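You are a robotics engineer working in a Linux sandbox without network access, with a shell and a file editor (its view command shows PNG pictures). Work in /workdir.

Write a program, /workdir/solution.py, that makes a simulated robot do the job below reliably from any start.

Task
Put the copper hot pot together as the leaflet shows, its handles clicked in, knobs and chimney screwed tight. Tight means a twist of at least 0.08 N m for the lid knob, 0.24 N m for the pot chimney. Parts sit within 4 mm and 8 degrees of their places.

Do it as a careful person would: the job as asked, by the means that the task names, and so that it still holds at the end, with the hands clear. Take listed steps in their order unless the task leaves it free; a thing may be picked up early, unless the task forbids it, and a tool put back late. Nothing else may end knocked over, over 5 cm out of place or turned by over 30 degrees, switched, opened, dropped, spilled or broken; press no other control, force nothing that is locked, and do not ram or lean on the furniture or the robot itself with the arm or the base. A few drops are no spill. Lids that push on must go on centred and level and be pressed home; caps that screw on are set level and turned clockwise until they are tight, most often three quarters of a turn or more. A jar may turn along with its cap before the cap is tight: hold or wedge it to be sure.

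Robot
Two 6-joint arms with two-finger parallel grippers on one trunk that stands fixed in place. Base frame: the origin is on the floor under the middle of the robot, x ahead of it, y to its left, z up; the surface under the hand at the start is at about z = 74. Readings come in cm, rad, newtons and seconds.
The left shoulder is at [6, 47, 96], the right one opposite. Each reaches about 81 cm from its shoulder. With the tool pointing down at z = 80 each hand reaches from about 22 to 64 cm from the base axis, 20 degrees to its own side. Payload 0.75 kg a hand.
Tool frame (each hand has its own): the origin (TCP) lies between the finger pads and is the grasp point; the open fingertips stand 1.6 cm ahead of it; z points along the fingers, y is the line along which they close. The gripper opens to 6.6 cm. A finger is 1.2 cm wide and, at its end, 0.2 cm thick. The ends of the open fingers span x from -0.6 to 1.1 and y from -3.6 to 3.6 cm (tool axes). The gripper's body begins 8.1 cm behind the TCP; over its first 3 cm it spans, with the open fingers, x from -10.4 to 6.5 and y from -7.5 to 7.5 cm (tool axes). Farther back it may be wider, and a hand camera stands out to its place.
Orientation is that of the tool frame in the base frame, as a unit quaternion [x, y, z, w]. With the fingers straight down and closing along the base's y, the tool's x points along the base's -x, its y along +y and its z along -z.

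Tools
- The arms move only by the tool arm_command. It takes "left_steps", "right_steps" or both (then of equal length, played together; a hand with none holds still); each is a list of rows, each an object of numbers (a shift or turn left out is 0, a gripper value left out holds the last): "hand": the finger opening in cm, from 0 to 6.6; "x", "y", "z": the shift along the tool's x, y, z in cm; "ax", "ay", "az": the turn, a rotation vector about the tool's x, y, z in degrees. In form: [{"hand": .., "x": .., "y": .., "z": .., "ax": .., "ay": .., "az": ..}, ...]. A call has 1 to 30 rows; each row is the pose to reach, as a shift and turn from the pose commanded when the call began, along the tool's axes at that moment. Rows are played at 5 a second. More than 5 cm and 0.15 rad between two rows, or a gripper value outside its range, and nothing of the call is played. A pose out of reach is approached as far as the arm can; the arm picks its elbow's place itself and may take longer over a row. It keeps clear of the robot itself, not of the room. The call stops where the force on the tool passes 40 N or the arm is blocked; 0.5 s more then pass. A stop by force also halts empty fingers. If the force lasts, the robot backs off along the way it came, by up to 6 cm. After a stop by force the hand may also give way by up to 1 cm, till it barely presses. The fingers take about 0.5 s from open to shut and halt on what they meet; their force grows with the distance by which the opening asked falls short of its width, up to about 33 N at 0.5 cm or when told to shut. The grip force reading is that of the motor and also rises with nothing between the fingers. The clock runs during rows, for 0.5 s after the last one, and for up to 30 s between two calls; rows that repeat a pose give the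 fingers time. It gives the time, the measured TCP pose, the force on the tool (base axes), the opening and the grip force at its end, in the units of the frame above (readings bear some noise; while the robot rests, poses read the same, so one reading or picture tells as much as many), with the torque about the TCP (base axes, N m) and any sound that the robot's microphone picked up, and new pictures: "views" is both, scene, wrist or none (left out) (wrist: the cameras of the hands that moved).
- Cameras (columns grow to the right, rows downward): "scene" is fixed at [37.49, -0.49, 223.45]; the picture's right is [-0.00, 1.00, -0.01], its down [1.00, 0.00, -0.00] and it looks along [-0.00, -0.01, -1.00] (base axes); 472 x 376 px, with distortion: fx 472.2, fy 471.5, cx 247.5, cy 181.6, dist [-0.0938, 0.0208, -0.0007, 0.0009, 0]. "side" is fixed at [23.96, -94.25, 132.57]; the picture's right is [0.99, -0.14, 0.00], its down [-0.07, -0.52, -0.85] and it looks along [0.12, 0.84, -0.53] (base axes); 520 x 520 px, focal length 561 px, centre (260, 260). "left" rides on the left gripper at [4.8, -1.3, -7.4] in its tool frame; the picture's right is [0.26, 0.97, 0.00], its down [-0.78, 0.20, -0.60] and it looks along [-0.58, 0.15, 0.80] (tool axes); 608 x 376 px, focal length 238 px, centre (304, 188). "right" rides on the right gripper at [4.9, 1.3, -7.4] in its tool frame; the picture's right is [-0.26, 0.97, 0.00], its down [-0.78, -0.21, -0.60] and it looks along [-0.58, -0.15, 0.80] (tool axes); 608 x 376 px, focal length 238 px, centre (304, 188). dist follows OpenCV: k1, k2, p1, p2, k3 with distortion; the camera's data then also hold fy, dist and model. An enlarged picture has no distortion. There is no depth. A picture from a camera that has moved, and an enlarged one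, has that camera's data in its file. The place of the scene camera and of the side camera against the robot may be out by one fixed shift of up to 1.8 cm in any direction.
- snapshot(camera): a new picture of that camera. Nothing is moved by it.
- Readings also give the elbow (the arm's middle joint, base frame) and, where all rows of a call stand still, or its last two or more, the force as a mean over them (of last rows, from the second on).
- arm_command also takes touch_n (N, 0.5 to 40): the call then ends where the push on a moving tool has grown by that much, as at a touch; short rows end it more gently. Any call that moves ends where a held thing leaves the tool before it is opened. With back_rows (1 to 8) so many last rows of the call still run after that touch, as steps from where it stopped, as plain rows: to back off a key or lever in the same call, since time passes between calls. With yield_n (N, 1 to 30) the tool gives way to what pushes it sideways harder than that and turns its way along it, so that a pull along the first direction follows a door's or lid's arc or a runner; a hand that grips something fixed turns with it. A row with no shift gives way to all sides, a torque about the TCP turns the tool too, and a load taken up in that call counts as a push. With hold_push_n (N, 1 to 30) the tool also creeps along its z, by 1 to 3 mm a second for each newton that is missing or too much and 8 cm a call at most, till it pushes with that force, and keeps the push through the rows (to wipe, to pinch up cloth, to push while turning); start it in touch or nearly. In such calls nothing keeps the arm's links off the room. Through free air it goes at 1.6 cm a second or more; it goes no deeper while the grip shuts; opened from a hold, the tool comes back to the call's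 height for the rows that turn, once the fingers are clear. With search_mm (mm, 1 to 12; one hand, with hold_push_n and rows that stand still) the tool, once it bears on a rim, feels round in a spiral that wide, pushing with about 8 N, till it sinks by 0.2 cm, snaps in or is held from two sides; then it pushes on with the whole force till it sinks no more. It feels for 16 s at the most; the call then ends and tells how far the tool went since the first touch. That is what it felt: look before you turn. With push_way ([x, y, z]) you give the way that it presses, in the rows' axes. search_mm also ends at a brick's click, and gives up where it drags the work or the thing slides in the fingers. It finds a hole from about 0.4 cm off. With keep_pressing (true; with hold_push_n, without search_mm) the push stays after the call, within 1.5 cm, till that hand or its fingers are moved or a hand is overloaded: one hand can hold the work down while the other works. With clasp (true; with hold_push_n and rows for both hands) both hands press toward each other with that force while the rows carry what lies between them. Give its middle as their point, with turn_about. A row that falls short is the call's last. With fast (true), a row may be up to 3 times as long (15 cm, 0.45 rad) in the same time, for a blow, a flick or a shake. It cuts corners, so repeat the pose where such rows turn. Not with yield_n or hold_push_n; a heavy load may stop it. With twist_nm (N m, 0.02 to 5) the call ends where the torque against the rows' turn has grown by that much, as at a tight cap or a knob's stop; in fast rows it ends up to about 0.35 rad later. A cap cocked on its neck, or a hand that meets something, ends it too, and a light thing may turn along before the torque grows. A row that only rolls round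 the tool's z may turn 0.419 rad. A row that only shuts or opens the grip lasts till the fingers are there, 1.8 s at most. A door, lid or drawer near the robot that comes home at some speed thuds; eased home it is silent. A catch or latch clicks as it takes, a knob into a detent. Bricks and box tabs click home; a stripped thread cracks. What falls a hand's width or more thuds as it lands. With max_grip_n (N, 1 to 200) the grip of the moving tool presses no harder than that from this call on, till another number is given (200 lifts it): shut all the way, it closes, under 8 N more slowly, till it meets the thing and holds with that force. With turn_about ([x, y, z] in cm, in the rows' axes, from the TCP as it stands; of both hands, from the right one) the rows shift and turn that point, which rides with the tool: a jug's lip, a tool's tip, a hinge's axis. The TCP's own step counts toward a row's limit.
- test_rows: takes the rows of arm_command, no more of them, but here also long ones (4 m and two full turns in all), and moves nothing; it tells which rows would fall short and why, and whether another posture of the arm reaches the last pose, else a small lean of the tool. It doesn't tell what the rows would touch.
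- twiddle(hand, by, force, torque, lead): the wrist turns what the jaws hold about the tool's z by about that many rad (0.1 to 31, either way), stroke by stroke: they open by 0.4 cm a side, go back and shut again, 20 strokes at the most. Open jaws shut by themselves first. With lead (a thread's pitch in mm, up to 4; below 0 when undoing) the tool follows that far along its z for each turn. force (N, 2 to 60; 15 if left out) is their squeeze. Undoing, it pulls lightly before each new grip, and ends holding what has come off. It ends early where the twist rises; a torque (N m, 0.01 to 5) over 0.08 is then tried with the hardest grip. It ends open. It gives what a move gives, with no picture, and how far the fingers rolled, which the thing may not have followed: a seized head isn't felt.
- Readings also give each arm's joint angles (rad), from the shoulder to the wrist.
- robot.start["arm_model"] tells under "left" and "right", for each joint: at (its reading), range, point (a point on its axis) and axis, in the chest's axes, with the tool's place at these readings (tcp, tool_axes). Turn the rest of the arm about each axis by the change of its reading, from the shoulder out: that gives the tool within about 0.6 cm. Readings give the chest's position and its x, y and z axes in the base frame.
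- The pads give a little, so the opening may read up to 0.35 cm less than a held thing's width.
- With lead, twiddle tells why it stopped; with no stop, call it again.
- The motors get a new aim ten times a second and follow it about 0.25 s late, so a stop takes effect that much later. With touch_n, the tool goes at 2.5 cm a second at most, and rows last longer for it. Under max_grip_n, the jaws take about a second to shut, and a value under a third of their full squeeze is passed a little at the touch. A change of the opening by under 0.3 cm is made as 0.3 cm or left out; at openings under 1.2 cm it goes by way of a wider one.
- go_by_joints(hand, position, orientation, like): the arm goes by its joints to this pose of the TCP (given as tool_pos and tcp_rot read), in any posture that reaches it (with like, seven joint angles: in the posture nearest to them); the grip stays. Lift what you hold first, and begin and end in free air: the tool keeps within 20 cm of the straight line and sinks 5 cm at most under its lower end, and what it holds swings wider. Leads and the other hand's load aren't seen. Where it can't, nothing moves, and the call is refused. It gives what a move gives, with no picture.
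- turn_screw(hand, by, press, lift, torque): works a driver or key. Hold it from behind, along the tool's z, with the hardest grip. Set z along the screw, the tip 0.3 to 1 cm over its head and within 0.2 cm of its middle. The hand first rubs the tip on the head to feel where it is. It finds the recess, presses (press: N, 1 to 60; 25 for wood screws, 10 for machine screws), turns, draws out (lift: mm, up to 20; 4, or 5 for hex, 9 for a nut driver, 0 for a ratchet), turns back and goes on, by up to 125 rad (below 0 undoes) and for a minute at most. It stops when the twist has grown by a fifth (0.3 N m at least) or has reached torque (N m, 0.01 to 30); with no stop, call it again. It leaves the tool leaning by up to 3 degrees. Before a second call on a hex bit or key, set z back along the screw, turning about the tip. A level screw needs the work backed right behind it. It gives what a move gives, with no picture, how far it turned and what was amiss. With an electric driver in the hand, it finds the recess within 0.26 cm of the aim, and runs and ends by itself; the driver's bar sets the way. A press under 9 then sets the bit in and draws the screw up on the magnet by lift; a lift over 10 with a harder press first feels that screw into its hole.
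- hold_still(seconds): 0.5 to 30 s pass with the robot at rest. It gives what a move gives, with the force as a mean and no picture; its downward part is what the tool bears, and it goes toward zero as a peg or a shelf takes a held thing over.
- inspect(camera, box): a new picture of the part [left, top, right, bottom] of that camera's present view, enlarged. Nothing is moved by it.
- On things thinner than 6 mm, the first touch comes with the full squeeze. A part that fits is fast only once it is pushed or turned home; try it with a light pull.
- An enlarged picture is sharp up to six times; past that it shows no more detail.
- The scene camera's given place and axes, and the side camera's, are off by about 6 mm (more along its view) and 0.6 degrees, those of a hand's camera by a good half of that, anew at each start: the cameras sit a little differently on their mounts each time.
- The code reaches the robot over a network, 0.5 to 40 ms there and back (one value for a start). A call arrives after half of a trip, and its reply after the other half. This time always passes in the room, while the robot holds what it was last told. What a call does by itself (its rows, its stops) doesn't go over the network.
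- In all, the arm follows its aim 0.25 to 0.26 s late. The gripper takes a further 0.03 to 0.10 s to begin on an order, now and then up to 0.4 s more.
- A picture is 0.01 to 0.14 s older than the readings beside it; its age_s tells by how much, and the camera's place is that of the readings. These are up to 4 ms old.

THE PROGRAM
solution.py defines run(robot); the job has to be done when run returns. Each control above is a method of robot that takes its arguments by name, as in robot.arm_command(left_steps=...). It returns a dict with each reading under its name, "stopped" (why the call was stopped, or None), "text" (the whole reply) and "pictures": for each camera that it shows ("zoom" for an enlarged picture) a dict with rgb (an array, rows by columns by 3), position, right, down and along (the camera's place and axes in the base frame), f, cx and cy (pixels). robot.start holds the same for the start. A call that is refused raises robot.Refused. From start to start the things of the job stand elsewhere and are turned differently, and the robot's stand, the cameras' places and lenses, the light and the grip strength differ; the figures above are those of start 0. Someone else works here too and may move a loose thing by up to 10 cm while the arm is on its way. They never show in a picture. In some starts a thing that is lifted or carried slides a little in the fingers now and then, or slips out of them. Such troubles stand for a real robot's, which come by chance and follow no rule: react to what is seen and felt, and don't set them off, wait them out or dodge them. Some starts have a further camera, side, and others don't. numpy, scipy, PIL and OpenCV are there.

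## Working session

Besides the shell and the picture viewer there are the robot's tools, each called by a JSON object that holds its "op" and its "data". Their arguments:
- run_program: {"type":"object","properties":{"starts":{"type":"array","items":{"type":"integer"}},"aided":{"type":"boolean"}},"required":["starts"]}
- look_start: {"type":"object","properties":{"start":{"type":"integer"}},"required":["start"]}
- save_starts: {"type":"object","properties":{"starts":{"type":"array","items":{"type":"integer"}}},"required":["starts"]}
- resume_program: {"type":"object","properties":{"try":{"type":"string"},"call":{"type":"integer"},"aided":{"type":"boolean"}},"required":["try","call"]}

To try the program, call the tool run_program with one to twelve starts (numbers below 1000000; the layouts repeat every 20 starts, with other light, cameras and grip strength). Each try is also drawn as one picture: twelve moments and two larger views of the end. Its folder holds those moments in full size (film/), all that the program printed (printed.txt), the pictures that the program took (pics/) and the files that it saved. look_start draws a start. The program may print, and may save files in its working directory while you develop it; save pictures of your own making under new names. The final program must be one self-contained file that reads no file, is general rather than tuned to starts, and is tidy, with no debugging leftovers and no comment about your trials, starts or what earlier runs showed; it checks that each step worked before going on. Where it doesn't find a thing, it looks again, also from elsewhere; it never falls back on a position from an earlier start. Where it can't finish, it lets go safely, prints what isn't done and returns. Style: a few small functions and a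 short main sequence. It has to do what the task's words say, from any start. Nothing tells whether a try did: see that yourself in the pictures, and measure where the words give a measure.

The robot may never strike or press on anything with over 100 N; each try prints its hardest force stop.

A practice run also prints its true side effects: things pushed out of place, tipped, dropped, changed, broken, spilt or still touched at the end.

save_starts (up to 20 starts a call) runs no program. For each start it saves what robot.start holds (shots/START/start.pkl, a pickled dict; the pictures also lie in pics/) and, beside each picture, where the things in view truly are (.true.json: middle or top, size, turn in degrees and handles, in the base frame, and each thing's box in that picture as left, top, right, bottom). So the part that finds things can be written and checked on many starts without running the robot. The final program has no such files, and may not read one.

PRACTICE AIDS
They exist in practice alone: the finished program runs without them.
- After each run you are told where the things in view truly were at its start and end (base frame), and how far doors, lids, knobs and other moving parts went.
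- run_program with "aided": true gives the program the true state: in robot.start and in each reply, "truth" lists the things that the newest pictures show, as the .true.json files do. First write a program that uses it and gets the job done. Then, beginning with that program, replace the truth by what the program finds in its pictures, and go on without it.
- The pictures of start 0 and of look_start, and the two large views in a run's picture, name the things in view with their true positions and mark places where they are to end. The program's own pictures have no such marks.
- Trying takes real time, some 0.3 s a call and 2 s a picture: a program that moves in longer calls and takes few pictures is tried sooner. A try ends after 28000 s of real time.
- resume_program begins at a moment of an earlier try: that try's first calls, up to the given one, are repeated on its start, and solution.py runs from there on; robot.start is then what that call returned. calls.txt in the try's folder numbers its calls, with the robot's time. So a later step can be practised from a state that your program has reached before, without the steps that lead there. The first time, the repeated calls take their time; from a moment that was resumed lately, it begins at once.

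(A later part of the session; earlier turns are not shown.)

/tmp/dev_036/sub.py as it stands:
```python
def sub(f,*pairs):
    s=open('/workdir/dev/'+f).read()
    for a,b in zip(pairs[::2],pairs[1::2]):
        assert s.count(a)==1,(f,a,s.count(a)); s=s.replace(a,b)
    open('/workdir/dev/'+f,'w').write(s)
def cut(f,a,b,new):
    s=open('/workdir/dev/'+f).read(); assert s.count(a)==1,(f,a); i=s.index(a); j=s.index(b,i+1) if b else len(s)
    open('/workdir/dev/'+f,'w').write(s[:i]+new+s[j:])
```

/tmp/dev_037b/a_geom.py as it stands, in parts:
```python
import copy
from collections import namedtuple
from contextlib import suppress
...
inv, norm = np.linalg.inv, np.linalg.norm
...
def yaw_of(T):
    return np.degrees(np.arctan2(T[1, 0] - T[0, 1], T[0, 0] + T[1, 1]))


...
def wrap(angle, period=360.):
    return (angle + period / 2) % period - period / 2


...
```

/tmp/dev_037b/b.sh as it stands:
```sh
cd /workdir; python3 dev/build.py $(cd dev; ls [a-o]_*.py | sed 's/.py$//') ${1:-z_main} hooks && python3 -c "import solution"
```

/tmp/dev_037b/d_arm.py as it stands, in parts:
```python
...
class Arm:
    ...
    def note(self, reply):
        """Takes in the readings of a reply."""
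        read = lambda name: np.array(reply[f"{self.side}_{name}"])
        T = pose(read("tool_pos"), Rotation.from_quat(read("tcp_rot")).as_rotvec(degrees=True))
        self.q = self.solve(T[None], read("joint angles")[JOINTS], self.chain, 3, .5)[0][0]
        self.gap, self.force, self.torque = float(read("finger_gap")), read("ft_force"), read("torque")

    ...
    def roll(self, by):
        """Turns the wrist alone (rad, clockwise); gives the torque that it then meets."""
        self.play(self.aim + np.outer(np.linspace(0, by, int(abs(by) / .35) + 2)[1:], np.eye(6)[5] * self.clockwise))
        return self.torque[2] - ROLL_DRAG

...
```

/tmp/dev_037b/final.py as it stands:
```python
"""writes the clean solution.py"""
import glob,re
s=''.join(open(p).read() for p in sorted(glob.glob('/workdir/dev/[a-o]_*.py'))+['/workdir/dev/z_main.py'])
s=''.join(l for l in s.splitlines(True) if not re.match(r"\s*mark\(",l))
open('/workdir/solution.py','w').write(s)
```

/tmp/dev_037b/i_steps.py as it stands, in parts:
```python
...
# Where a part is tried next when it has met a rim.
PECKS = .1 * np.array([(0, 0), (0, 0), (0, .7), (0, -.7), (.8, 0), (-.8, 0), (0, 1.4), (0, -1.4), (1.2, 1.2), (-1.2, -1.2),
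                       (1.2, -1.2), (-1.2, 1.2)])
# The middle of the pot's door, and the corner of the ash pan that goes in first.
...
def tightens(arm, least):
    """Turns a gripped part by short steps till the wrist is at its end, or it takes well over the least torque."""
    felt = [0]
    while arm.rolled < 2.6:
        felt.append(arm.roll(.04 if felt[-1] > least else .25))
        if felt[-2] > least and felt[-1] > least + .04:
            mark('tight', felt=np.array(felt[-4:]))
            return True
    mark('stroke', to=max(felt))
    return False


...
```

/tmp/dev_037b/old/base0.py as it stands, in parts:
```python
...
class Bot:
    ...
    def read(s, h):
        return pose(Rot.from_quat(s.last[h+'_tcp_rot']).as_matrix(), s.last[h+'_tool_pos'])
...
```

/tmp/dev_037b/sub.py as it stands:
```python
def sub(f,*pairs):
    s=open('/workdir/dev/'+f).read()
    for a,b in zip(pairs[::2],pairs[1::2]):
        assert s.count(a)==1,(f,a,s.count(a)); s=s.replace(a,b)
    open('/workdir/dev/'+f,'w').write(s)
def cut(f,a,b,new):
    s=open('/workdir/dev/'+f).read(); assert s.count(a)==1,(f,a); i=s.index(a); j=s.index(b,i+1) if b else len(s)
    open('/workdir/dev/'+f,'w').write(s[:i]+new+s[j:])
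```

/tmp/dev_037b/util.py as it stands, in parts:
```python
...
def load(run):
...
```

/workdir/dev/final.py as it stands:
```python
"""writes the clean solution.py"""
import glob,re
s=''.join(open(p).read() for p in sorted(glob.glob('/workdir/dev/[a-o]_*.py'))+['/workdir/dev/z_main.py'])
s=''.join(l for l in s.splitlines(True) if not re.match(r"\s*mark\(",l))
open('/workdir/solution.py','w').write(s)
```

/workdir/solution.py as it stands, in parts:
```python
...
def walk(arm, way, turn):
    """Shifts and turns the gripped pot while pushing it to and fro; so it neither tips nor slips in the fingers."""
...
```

```bash
cd /workdir && cat dev/b_shapes.py && sed -n 108,135p dev/d_arm.py && grep -n "mark(" dev/[a-i]_*.py | cut -c1-110; python3 -m pyflakes --version; python3 -m flake8 --version; awk '{ if (length>130) c++ } END {print c}' dev/[a-i]_*.py
```

```text
# ---------------------------------------------------------------- the kit (each shape stands on z = 0)

def pot_shape():
    """The handles lie along x; the door faces -y."""
    pieces = [lathe([(0, 0), (7.98, 0), (7.98, .4), (7.78, .6), (0, .6)], 64),
              lathe([(5.38, .6), (5.38, 2.95)], arc=(-58, 238)),
              lathe([(5.38, 2.95), (5.38, 5.05), (7.58, 5.56), (9.64, 7.46), (9.94, 11.15), (10.35, 11.15),
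                     (10.35, 11.9), (10.09, 11.9), (10.09, 11.48), (9.59, 11.48), (9.19, 7.5), (7.65, 5.95),
                     (3.68, 5.95), (3.68, 13.03), (3.03, 13.03), (3.03, 14.5), (2.76, 14.5), (2.76, 8.38),
                     (2.14, 8.38), (2.14, 8.1)], 64)]
    socket = lathe([(.8, 9.6), (.8, 10.96), (.5, 10.96), (.38, 10.85), (.38, 9.6)], 24)
    for s in (1, -1):
        pieces += [box(s * 2.32, s * 2.57, -5.95, 3.6, .6, 1.1), box(s * 9.8, s * 12.25, -3.09, 3.09, 9.17, 9.6),
                   box(s * 9.14, s * 10.3, -.27, .27, 11.48, 12.38), *[put(socket, at(s * 11.43, y)) for y in (2.2, -2.2)]]
        ribs = box(3.6, 4.5, s * .19, s * .43, 5.95, 10.4), box(8.6, 9.5, s * .19, s * .43, 8, 10.47)
        pieces += [put(rib, at(yaw=yaw)) for rib in ribs for yaw in (45, 135, 225, 315)]
    return Shape(*pieces)


def finger_pieces(gap):
    """Blades and knuckles of the two fingers, in the tool's frame."""
    def slab(*levels):
        return loft(*[[(a, .168 - .101 * z, z), (b, .168 - .101 * z, z), (b, y, z), (a, y, z)] for a, b, y, z in levels])

    pieces = [slab((-.13, .85, .16, 1.6), (-2.47, 2.11, 3.03, -4.8)), slab((-2.47, 2.11, 3.03, -4.8), (-2, 2.3, 3, -7.4)),
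              put(lathe([(0, .7), (1, .7), (1, 2.7), (0, 2.7)], 24), pose((1.82, 0, -5.03), (-90, 0, 0)))]
    return [((v + (0, gap / 2, 0)) * (1, s, 1), f) for v, f in pieces for s in (1, -1)]


BEND = [(2.2, 0), (2.2, 1)] + [(.8 + 1.4 * np.cos(a), 3.77 + 1.4 * np.sin(a)) for a in np.linspace(0, np.pi / 2, 9)]
SHAPES = {
    "pot": pot_shape(),
    "tray": Shape(lathe([(1.4, 0), (1.4, .84), (1.15, .84), (.9, .4)], 32, spread=(15.54, 14.55))),
    "pan": Shape(put(loft(*lathe([(.45, 0), (.55, .1), (.55, 1.43)], 24, spread=(1.65, 3.77))[0].reshape(3, -1, 3)), at(0, 3.68)),
                 box(-.81, .81, -8, -.64, 0, .29), put(lathe([(.8, .29), (.8, 2.98), (.6, 3.19), (0, 3.19)], 24), at(0, -7.17))),
    "grate": Shape(lathe([(1.8, 0), (2.6, 0), (2.6, .43), (1.8, .43), (1.8, 0)]),
                   lathe([(.48, .43), (.48, 8.04), (.33, 8.19), (0, 8.19)], 24),
                   *[put(box(-1.82, 1.82, -.3, .3, 0, .43), at(yaw=yaw)) for yaw in (0, 60, 120)]),
    "charcoal": Shape(lathe([(0, 0), (2.05, 0), (2.05, 7.5), (0, 7.5)], 6), lathe([(.58, 7.5), (.58, 7.51)], 24)),
    "divider": Shape(plate([(-2.7, 0), (.7, 0), (2.7, 1.95), (2.7, 5.1), (-2.7, 5.1)], -.13, .13)),
    "handle": Shape(wire(BEND + [(-x, z) for x, z in BEND[::-1]], .39)),
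    "lid": Shape(lathe([(9.95, 0), (9.95, .35), (5.53, 1.56), (3.9, 1.88), (3.19, 1.85), (3.19, 1.64), (9.95, 0)], arc=(-177.4, -2.6))),
    "stud": Shape(lathe([(1.08, .8), (1.08, 1.41), (.99, 1.5), (.29, 1.5), (.29, 2.82), (.19, 2.93), (0, 2.93)], 32)),
    "knob": Shape(lathe([(0, 0), (.98, 0), (.98, 1.05), (1.38, 1.45), (1.38, 2.22), (.9, 2.58), (0, 2.58)], 32)),
    "chimney": Shape(lathe([(3.2, 0), (3.68, 0), (3.68, .36), (3.45, .36), (3.43, 1.5), (2.53, 4.9), (2.53, 6.33),
                            (2.08, 6.33), (2.08, 7.35), (1.85, 7.35), (1.85, 5), (3.2, 1.5), (3.2, 0)])),
    "pipe": Shape(lathe([(2.28, 0), (2.53, 0), (2.53, 4.98), (2.28, 4.98), (2.28, 0)])),
    "cap": Shape(lathe([(0, 0), (2.03, 0), (2.03, .75), (2.78, .75), (2.78, .88), (1.19, 1.4), (.55, 1.47), (.55, 2),
                        (.88, 2.18), (.88, 3.17), (.59, 3.38), (0, 3.38)])),
}
        outward = np.cross(J[:, 3:, 1], (0, 0, 1))
        stations = np.stack([places[:, 1], places[:, 2], places[:, 4], T[:, :3, 3]], 1)
        reach = np.c_[np.ones(len(q)), (np.diff(stations, axis=1) * outward[:, None]).sum(2)]
        bent = (np.array(push)[:, None] * J[:, :3]).sum(1) / 100 / STIFFNESS
        return (reach @ SAG.T - way * (reach @ DRAG.T)) / 1000 - bent

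    def call(self, control, aim, **arguments):
        """Sends a move that ends at these joint aims. After a stop the commanded pose is known only roughly."""
        try:
            reply = getattr(self.robot, control)(**arguments)
        except self.robot.Refused as refusal:
            raise Mishap(f"a move was refused: {refusal}")
        self.note(reply)
        self.clicked = self.clicked or any(sound in reply["text"] for sound in ("click", "snap"))
        self.aim = self.at_ease() if reply["stopped"] else aim
        self.in_step = not reply["stopped"] and (self.in_step or control == "go_by_joints")
        return reply

    def at_ease(self):
        """The joint aims that hold the arm where it is, with no push."""
        return self.q - self.lag(self.q[None], 0, (0, 0, 0))[0] + self.trim

    def swing_to(self, aim):
        """Goes by the joints through free air, which also makes the commanded pose known."""
        T = self.chain(aim)[0][0]
        self.call("go_by_joints", aim, hand=self.side, position=T[:3, 3].tolist(),
                  orientation=Rotation.from_matrix(T[:3, :3]).as_quat().tolist(), like=np.insert(aim, 2, 0).tolist())

dev/e_world.py:137:        mark('spot', kind=thing.kind, near=best, count=len(marks))
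dev/e_world.py:141:                mark('spot', kind=thing.kind, far=score, motion=gap_between(thing.pose, T) 
dev/e_world.py:155:        mark('yaw', by=yaw_of(inv(start) @ thing.local), scores=np.array([one[0] for one in
dev/e_world.py:163:            mark('yaw', by=yaws[score.argmax()], scores=np.array([score.max(), score[abs(ya
dev/f_survey.py:86:    mark('trays', scores=np.array([one[0] for one in found]))
dev/f_survey.py:110:        mark('found', kind=kind, scores=np.array([one[0] for one in found]))
dev/h_moves.py:170:    mark('door', score=score)
dev/h_moves.py:200:        mark('again', kind=thing.kind, score=score, by=(inv(T) @ found)[:2, 3], yaw=yaw_of(
dev/h_moves.py:232:    mark('stance', kind=thing.kind, scores=np.array([one[0] for one in found]), z=best[2, 3
dev/i_steps.py:24:    mark('cut', scores=np.array([one[0] for one in found]))
dev/i_steps.py:82:        mark('peck', down=down and entered(thing, .04 * peck), height=standoff(thing), off=t
dev/i_steps.py:116:    mark('slid', off=pan.offset[:3, 3], corner=apply(pan.offset, NOSE), turn=turn_of(pan.of
dev/i_steps.py:159:        mark('press', force=force, shift=shift, off=(inv(handle.goal) @ arm.pose @ inv(touc
dev/i_steps.py:173:            mark('tight', felt=np.array(felt[-4:]))
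dev/i_steps.py:175:    mark('stroke', to=max(felt))
dev/i_steps.py:225:    mark('plan', kind=kind, cost=np.array([plan[0] for plan in plans]))
dev/i_steps.py:298:    mark('placed', kind=thing.kind, off=thing.offset[:3, 3], turn=turn_of(thing.offset))
dev/i_steps.py:346:            mark('MISHAP', what=str(trouble) if isinstance(trouble, Mishap) else _tb.format
7
python3.13: No module named pyflakes
python3.13: No module named flake8
```

```bash
cd /workdir && cat > /tmp/tight.py <<'E'
import sys,glob,pickle,numpy as np
sys.path.insert(0,'/workdir/dev')
from util import *
np.set_printoptions(precision=2,suppress=True)
K=[];C=[]
for r in sorted(glob.glob('/workdir/runs/03[678]_start*')):
    L=pickle.load(open(r+'/log.pkl','rb'))
    f=[l['felt'] for l in L if l['tag']=='tight']
    K+=f[:2]; C+=f[2:]
    if len(f)!=3: print(r,len(f))
for n,A in(('knob',K),('chim',C)):
    A=sorted(A,key=lambda a:max(a)); print(n,len(A))
    for a in A[:10]+A[-3:]: print('  ',a)
E
python3 /tmp/tight.py
```

```text
/workdir/runs/036_start199 0
/workdir/runs/037_start200 0
knob 68
   [0.01 0.05 0.12 0.13]
   [0.01 0.1  0.11 0.13]
   [0.05 0.07 0.13 0.13]
   [0.01 0.11 0.12 0.13]
   [-0.02 -0.04  0.1   0.13]
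   [0.12 0.09 0.09 0.13]
   [0.04 0.04 0.11 0.13]
   [0.01 0.08 0.09 0.13]
   [0.09 0.02 0.13 0.13]
   [-0.04  0.05  0.1   0.14]
   [0.13 0.05 0.27 0.14]
   [0.09 0.08 0.28 0.28]
   [0.11 0.06 0.37 0.31]
chim 34
   [0.04 0.01 0.26 0.29]
   [0.01 0.02 0.26 0.3 ]
   [0.02 0.   0.25 0.31]
   [0.   0.01 0.24 0.31]
   [0.   0.25 0.27 0.31]
   [0.14 0.28 0.27 0.33]
   [0.09 0.03 0.31 0.33]
   [0.   0.02 0.29 0.33]
   [0.04 0.   0.33 0.31]
   [0.02 0.15 0.24 0.34]
   [0.18 0.16 0.45 0.5 ]
   [0.01 0.22 0.52 0.44]
   [0.   0.57 0.47]
```

```bash
cd /workdir && cat > /tmp/tight2.py <<'E'
import sys,glob,pickle,numpy as np
sys.path.insert(0,'/workdir/dev')
from util import *
for r in sys.argv[1:]:
    L=pickle.load(open('/workdir/runs/'+r+'/log.pkl','rb')); cm=[]
    for l in L:
        if l['name']=='arm_command': cm.append(l)
        if l['tag']=='tight':
            o=[]
            for c in cm[-5:]:
                s='left' if 'left_steps' in c['args'] else 'right'; R=c['reply']; p=np.array(R[s+'_tool_pos'])
                ts=[t for t in R.get('truth') or [] if 'knob' in t['name'] or 'chimney' in t['name']]
                t=min(ts,key=lambda t:norm(np.array(t['centre'])-p)) if ts else None
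                ok=t and norm(np.array(t['centre'])-p)<5
                o.append('q%.0f T%.2f y%s F%.0f'%(np.degrees(R[s+'_joint angles'][6]),R[s+'_torque'][2],t['yaw'] if ok else '-',R[s+'_finger_force']))
            print(r[-3:],' | '.join(o))
E
python3 /tmp/tight2.py 038_start22{0,1,4,5,6,7,8}
```

```text
220 q76 T0.04 y-51.0 F20 | q61 T0.05 y-65.0 F20 | q47 T0.10 y-79.0 F20 | q33 T0.18 y-92.0 F20 | q31 T0.17 y-94.0 F20
220 q61 T0.04 y-66.0 F18 | q47 T0.18 y-80.0 F18 | q45 T0.14 y-82.0 F19 | q42 T0.14 y-84.0 F19 | q40 T0.17 y-86.0 F19
220 q68 T0.07 y- F20 | q82 T0.09 y- F20 | q96 T0.14 y- F20 | q110 T0.36 y- F20 | q112 T0.43 y- F20
221 q75 T0.00 y-53.0 F18 | q61 T0.02 y-68.0 F18 | q47 T0.12 y-81.0 F18 | q33 T0.18 y-95.0 F18 | q30 T0.24 y-96.0 F18
221 q75 T0.09 y-51.0 F20 | q60 T0.08 y-66.0 F20 | q46 T0.08 y-78.0 F20 | q32 T0.15 y-88.0 F20 | q30 T0.17 y-89.0 F20
221 q68 T0.09 y- F19 | q82 T0.07 y- F19 | q96 T0.17 y- F19 | q109 T0.47 y- F19 | q112 T0.48 y- F19
224 q75 T0.03 y-54.0 F20 | q61 T0.05 y-68.0 F20 | q47 T0.12 y-82.0 F19 | q33 T0.13 y-92.0 F20 | q30 T0.17 y-93.0 F20
224 q75 T-0.02 y-53.0 F19 | q61 T0.00 y-67.0 F18 | q47 T0.05 y-80.0 F19 | q33 T0.14 y-92.0 F19 | q31 T0.22 y-93.0 F20
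224 q82 T0.07 y- F20 | q96 T0.04 y- F20 | q110 T0.29 y- F20 | q113 T0.31 y- F20 | q115 T0.35 y- F20
225 q61 T0.05 y-66.0 F20 | q47 T0.17 y-79.0 F20 | q44 T0.12 y-81.0 F20 | q30 T0.15 y-89.0 F20 | q28 T0.24 y-90.0 F20
225 q75 T0.03 y-51.0 F19 | q61 T0.05 y-65.0 F18 | q47 T0.10 y-79.0 F18 | q33 T0.17 y-89.0 F18 | q30 T0.23 y-91.0 F19
225 q68 T0.13 y- F19 | q82 T0.12 y- F20 | q97 T0.16 y- F19 | q110 T0.34 y- F19 | q112 T0.39 y- F19
226 q61 T-0.01 y-68.0 F20 | q47 T0.11 y-81.0 F20 | q33 T0.17 y-94.0 F20 | q30 T0.14 y-94.0 F20 | q28 T0.18 y-94.0 F20
226 q61 T0.05 y-69.0 F19 | q47 T0.05 y-83.0 F19 | q33 T0.12 y-96.0 F19 | q19 T0.22 y-107.0 F19 | q16 T0.24 y-107.0 F19
226 q68 T0.09 y- F19 | q82 T0.08 y- F19 | q96 T0.27 y- F19 | q109 T0.48 y- F19 | q112 T0.51 y- F19
227 q61 T0.03 y-58.0 F21 | q47 T0.13 y-72.0 F21 | q44 T0.06 y-74.0 F21 | q31 T0.17 y-86.0 F20 | q28 T0.17 y-88.0 F21
227 q61 T-0.02 y-57.0 F20 | q47 T0.09 y-71.0 F21 | q33 T0.11 y-81.0 F21 | q19 T0.24 y-91.0 F21 | q16 T0.29 y-92.0 F21
227 q54 T0.07 y- F20 | q68 T0.10 y- F21 | q82 T0.09 y- F21 | q96 T0.32 y- F21 | q98 T0.39 y- F22
228 q46 T0.16 y-78.0 F19 | q43 T0.15 y-80.0 F19 | q41 T0.15 y-82.0 F19 | q39 T0.16 y-84.0 F19 | q36 T0.18 y-86.0 F19
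228 q60 T0.06 y-65.0 F20 | q46 T0.12 y-79.0 F20 | q32 T0.09 y-91.0 F20 | q18 T0.21 y-93.0 F21 | q16 T0.27 y-93.0 F21
228 q97 T0.05 y- F20 | q110 T0.22 y- F20 | q125 T0.18 y- F18 | q138 T0.47 y- F16 | q141 T0.52 y- F17
```

```bash
cd /workdir && python3 - <<'E'
import sys; sys.path.insert(0,'dev')
from sub import *
sub('i_steps.py','''    felt = [0]
    while arm.rolled < 2.6:
        felt.append(arm.roll(.04 if felt[-1] > least else .25))
        if felt[-2] > least and felt[-1] > least + .04:
''','''    felt = [0]
    while arm.rolled < 2.6:
        felt.append(arm.roll(.07 if felt[-1] > least else .25))
        if min(felt[-2:]) > least + .06 or min(felt[-7:]) > least:
''')
E
python3 dev/pecks.py 038_start220 195 311 divider | cut -c1-170; python3 dev/pecks.py 038_start220 311 420 divider | cut -c1-170; echo; python3 dev/pecks.py 038_start224 213 459 divider | cut -c1-170; echo;  python3 dev/pecks.py 038_start239 267 480 divider | cut -c1-170
```

```text
195 placed 0.00 est [4.62 4.6 ] z5.95 yaw44.7 tilt [ 0.09 -0.01] ag 0.90 | true [4.7  4.53] z[ 6.  11.1] yaw 44 t0 potT0
226 peck 0.49 est [-4.75  4.73] z6.44 yaw135.1 tilt [ 0.09 -0.19] ag 0.51 | true [-4.72  4.82] z[ 6.  11.1] yaw 135 t0 potT0
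242 peck 4.54 est [-5.03  4.75] z10.48 yaw134.7 tilt [0.38 0.02] ag 0.48 | true [-4.92  4.84] z[10.  15.5] yaw 134 t5 potT0
255 peck 4.53 est [-4.97  4.58] z10.46 yaw134.9 tilt [0.11 0.35] ag 0.71 | true [-5.03  4.75] z[10.4 15.6] yaw 133 t1 potT0
271 peck -0.01 est [-4.69  4.63] z5.93 yaw135.3 tilt [ 0.33 -0.23] ag 0.75 | true [-4.63  4.71] z[ 6.  11.2] yaw 134 t1 potT0
276 placed 0.00 est [-4.68  4.62] z5.95 yaw134.6 tilt [-0.02  0.01] ag 0.88 | true [-4.63  4.71] z[ 6.  11.1] yaw 134 t0 potT0
306 peck 0.06 est [ 4.68 -4.73] z6.00 yaw-44.9 tilt [-0.34  0.21] ag 0.57 | true [ 4.73 -4.72] z[ 6.  11.1] yaw -46 t1 potT0
311 placed 0.00 est [ 4.67 -4.71] z5.95 yaw-45.2 tilt [-0.05  0.02] ag 0.83 | true [ 4.63 -4.71] z[ 6.  11.1] yaw -46 t1 potT0
311 placed 0.00 est [ 4.67 -4.71] z5.95 yaw-45.2 tilt [-0.05  0.02] ag 0.83 | true [ 4.63 -4.71] z[ 6.  11.1] yaw -46 t1 potT0
378 peck 0.61 est [-4.55 -4.58] z6.54 yaw-135.4 tilt [0.  0.3] ag 0.39 | true [-4.6  -4.66] z[ 6.  11.1] yaw -135 t1 potT0
393 peck 0.41 est [-4.54 -4.61] z6.33 yaw-134.8 tilt [0.25 0.65] ag 0.55 | true [-4.6  -4.66] z[ 6.  11.1] yaw -135 t0 potT0
402 peck 4.59 est [-4.35 -4.87] z10.53 yaw-134.7 tilt [0.46 0.23] ag 0.54 | true [-4.44 -4.91] z[10.3 15.5] yaw -135 t1 potT0
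419 peck 0.08 est [-4.6  -4.69] z6.02 yaw-135.0 tilt [0.05 0.13] ag 0.60 | true [-4.77 -4.77] z[ 6.  11.1] yaw -135 t0 potT0

213 placed 0.00 est [4.66 4.71] z5.95 yaw44.9 tilt [-0.03  0.02] ag 0.82 | true [4.64 4.81] z[ 6.  11.1] yaw 45 t0 potT0
243 peck 4.17 est [-4.97  4.5 ] z10.12 yaw135.1 tilt [ 0.52 -0.2 ] ag 0.60 | true [-5.11  4.66] z[10.2 15.5] yaw 135 t2 potT0
258 peck 3.94 est [-5.05  4.52] z9.88 yaw135.3 tilt [ 0.6  -0.59] ag 0.57 | true [-5.11  4.66] z[10.1 15.5] yaw 136 t4 potT0
273 peck 3.72 est [-4.96  4.43] z9.66 yaw135.4 tilt [ 0.36 -0.11] ag 0.59 | true [-5.01  4.65] z[10.  15.5] yaw 136 t4 potT0
294 peck -0.30 est [-4.69  4.61] z5.65 yaw135.1 tilt [0.07 0.01] ag 0.66 | true [-4.8   4.84] z[ 6.3 11.6] yaw 136 t3 potT0
299 placed 0.00 est [-4.62  4.62] z5.95 yaw135.1 tilt [-0.02 -0.  ] ag 0.82 | true [-4.71  4.63] z[ 6.  11.1] yaw 135 t0 potT0
327 peck -0.03 est [ 4.65 -4.66] z5.91 yaw-45.0 tilt [-0.05 -0.37] ag 0.50 | true [ 4.81 -4.64] z[ 6.  11.1] yaw -45 t0 potT0
332 placed 0.00 est [ 4.64 -4.64] z5.95 yaw-44.9 tilt [0.08 0.  ] ag 0.79 | true [ 4.81 -4.74] z[ 6.  11.1] yaw -45 t0 potT0
409 peck 4.62 est [-4.38 -5.08] z10.54 yaw-135.3 tilt [0.82 0.58] ag 0.40 | true [-4.4 -5.1] z[ 9.9 15.5] yaw -135 t5 potT0
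422 peck 4.26 est [-4.55 -5.06] z10.21 yaw-135.1 tilt [ 0.31 -0.  ] ag 0.56 | true [-4.63 -5.11] z[10.1 15.5] yaw -136 t3 potT0
439 peck 4.02 est [-4.34 -4.89] z9.97 yaw-135.1 tilt [ 0.34 -0.08] ag 0.55 | true [-4.34 -4.82] z[10.  15.5] yaw -136 t5 potT0
454 peck -0.24 est [-4.62 -4.68] z5.70 yaw-134.8 tilt [-0.07  0.15] ag 0.61 | true [-4.71 -4.58] z[ 5.9 11.3] yaw -136 t4 potT0
459 placed 0.00 est [-4.61 -4.65] z5.95 yaw-135.0 tilt [0.04 0.  ] ag 0.81 | true [-4.46 -4.43] z[ 6.  11.1] yaw -136 t0 potT0

267 placed 0.00 est [4.69 4.69] z5.95 yaw44.8 tilt [-0.01  0.03] ag 0.84 | true [4.73 4.71] z[ 6.  11.1] yaw 45 t0 potT0
293 peck 4.23 est [-5.08  4.64] z10.18 yaw135.0 tilt [ 0.34 -0.35] ag 0.49 | true [-5.11  4.66] z[10.1 15.5] yaw 135 t4 potT0
306 peck 3.98 est [-5.21  4.56] z9.93 yaw134.9 tilt [ 0.44 -0.33] ag 0.49 | true [-5.12  4.56] z[ 9.8 15.5] yaw 135 t7 potT0
320 peck 3.10 est [-5.74  4.93] z8.86 yaw132.7 tilt [1.64 4.04] ag 0.74 | true [-5.4   4.79] z[ 9.  15.5] yaw 134 t17 potT0
341 peck 1.26 est [-4.84  4.42] z7.20 yaw134.9 tilt [ 0.93 -0.32] ag 0.56 | true [-4.53  4.41] z[ 8.  13.2] yaw 135 t1 potT0
362 peck 0.11 est [-4.93  4.66] z6.05 yaw135.4 tilt [ 0.09 -0.03] ag 0.75 | true [-4.61  4.62] z[ 7.1 12.2] yaw 135 t1 potT0
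367 placed 0.00 est [-4.67  4.58] z5.95 yaw134.8 tilt [0.01 0.  ] ag 0.83 | true [-4.61  4.62] z[ 6.  11.1] yaw 135 t0 potT0
399 peck 0.07 est [ 4.66 -4.67] z6.02 yaw-45.0 tilt [-0.66  0.01] ag 0.50 | true [ 4.71 -4.63] z[ 6.  11.1] yaw -45 t1 potT0
404 placed 0.00 est [ 4.64 -4.68] z5.95 yaw-45.6 tilt [-0.06  0.01] ag 0.77 | true [ 4.71 -4.63] z[ 6.  11.1] yaw -45 t1 potT0
471 peck 4.23 est [-4.58 -4.91] z10.17 yaw-134.8 tilt [0.07 0.15] ag 0.41 | true [-4.64 -4.89] z[10.  15.5] yaw -135 t5 potT0
```

```bash
cd /workdir && cat > /tmp/dv.py <<'E'
import sys,glob,pickle,numpy as np
sys.path.insert(0,'/workdir/dev')
from util import *
from collections import defaultdict
S=defaultdict(lambda:np.zeros((8,2),int)); D=defaultdict(list)
for r in sorted(glob.glob('/workdir/runs/03[5678]_start*')):
    L=pickle.load(open(r+'/log.pkl','rb')); pk=[]; last=None; ref=None
    for l in L:
        if l['name']=='arm_command': last=l
        if l['tag']=='refine': ref=l
        if l['tag']=='peck': 
            s='left' if 'left_steps' in last['args'] else 'right'; p=np.array(last['reply'][s+'_tool_pos'])
            dv=[x for x in ref['things'] if x[0]=='divider']; T=min(dv,key=lambda x:norm(x[1][:3,3]+(0,0,5)-p))[1]
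            rad=p[:2]-(6,47 if s=='left' else -47); a=wrap(yaw_of(T)+90-np.degrees(np.arctan2(rad[1],rad[0])))
            pk.append((l['down'],l['height'],l['off'],a))
        if l['tag']=='MISHAP': pk=[]
        if l['tag']=='placed':
            if l['kind']=='divider' and pk:
                key=int(np.round(pk[0][3]/90))%4*90
                for i,(d,h,o,a) in enumerate(pk[:8]):
                    ok=h<2.5; S[key][i]+=(ok,1)
                    if not ok: D[key].append(o[1])
                    else: break
            pk=[]
for k in sorted(S): print('+y vs radial',k,' '.join(f'{a}/{b}' for a,b in S[k] if b),'drift',np.round(np.percentile(D[k],[10,50,90]),2) if D[k] else '')
E
python3 /tmp/dv.py
```

```text
+y vs radial 0 64/86 9/22 5/13 7/8 0/1 1/1 drift [-0.07  0.3   0.43]
+y vs radial 180 54/57 2/3 1/1 drift [-0.24  0.    0.08]
+y vs radial 270 47/48 0/1 0/1 1/1 drift [-0.    0.    0.01]
```

```bash
cd /workdir && python3 - <<'E'
import sys; sys.path.insert(0,'dev')
from sub import *
sub('i_steps.py','''PECKS = .1 * np.array([(0, 0), (0, 0), (0, .7), (0, -.7), (.8, 0), (-.8, 0), (0, 1.4), (0, -1.4), (1.2, 1.2), (-1.2, -1.2),
''','''PECKS = .1 * np.array([(0, 0), (0, -.6), (0, 0), (0, .7), (.8, 0), (-.8, 0), (0, -1.4), (0, 1.4), (1.2, 1.2), (-1.2, -1.2),
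''')
sub('a_geom.py','import copy\n','''"""Puts the copper hot pot together.

Models of the parts are fitted to the edges in the pictures, together with the errors of the arms and cameras. The
pot is slid to where both arms reach it, and turned there so that each seat faces the arm that fills it. Every part
is lined up by eye, put in, and checked; after a mishap things are looked for afresh and the step is done again.
"""
import copy
''')
E
python3 dev/final.py && python3 -c "import solution" && grep -n "mark(\|_tb\|LOG\|checkpoint" solution.py; wc solution.py; python3 - <<'E'
import ast,re,collections
src=open('/workdir/solution.py').read(); t=ast.parse(src)
# unused top-level names, methods and local variables
words=collections.Counter(re.findall(r'[A-Za-z_]\w*',src))
for n in ast.walk(t):
    if isinstance(n,(ast.FunctionDef,ast.ClassDef)) and words[n.name]<2: print('unused def',n.name)
    if isinstance(n,ast.FunctionDef):
        st={x.id for x in ast.walk(n) if isinstance(x,ast.Name) and isinstance(x.ctx,ast.Store)}|{a.arg for a in n.args.args}
        ld={x.id for x in ast.walk(n) if isinstance(x,ast.Name) and isinstance(x.ctx,ast.Load)}
        u=st-ld-{'_','self'}
        if u: print(n.name,'unused',u)
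for n in t.body:
    if isinstance(n,ast.Assign):
        for x in ast.walk(n):
            if isinstance(x,ast.Name) and isinstance(x.ctx,ast.Store) and words[x.id]<2: print('unused const',x.id)
at=collections.Counter(x.attr for x in ast.walk(t) if isinstance(x,ast.Attribute) and isinstance(x.ctx,ast.Load))
print('attrs never read',{x.attr for x in ast.walk(t) if isinstance(x,ast.Attribute) and isinstance(x.ctx,ast.Store) and not at[x.attr]})
print(sorted(((n.end_lineno-n.lineno+1,n.name) for n in ast.walk(t) if isinstance(n,ast.FunctionDef)),reverse=True)[:8])
E
```

```text
 1728 11125 86654 solution.py
attrs never read {'force'}
[(26, 'candidates'), (25, 'lower_in'), (25, 'fetch'), (24, 'slide_pot'), (23, 'survey'), (23, 'screw'), (23, 'refine'), (22, 'slide_in')]
```

```bash
cd /workdir && grep -n "\.force\b" dev/*.py | head; python3 - <<'E'
import sys; sys.path.insert(0,'dev')
from sub import *
sub('d_arm.py','''self.gap, self.force, self.torque = float(read("finger_gap")), read("ft_force"), read("torque")''','''self.gap, self.torque = float(read("finger_gap")), read("torque")''')
E
bash dev/b.sh && python3 dev/fake.py 2 | tail -3 && python3 dev/final.py && python3 -c "import solution" && cp solution.py /tmp/final_039.py && cp -r dev /tmp/dev_039
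```

```text
dev/d_arm.py:100:        self.gap, self.force, self.torque = float(read("finger_gap")), read("ft_force"), read("torque")
dev/z_p1.py:65:            print('lift', lift_, 'turned %.0f' % (yaw_of(arm.pose @ inv(T0)) - y0), 'dz %.2f' % (arm.pose[2, 3] - T0[2, 3]), arm.force, 'Tz', arm.torque[2], 'gap', arm.gap, tr(robot, 'copper', pot.pose[:3, 3]), 'tcp', arm.pose[:2, 3])
dev/z_p2.py:25:                print('  dz %.2f' % (arm.pose[2, 3] - T0[2, 3]), arm.force)
dev/z_p2.py:34:                print('  turned %.0f pot %.0f' % (yaw_of(arm.pose @ inv(T0)), wrap(P[3])), 'tool', arm.pose[:3, 3] - T0[:3, 3], 'pot', P[[0, 1, 2, 4]], arm.force, 'Tz', arm.torque[2], 'gap', arm.gap)
2 r:pot/8 l:pan/31 r:gra/0 r:cha/0 r:div/0 r:div/0 r:div/0 r:pot/0 r:div/0 r:pot/0 l:han/8 r:pot/0 l:han/8 r:pot/0 l:lid/16 r:pot/0 l:lid/16 l:kno/24 r:kno/0 r:pot/0 l:kno/24 r:kno/0 r:chi/0 r:pip/0 r:cap/0 the hot pot is put together
t 983 calls 584 cpu 24
```

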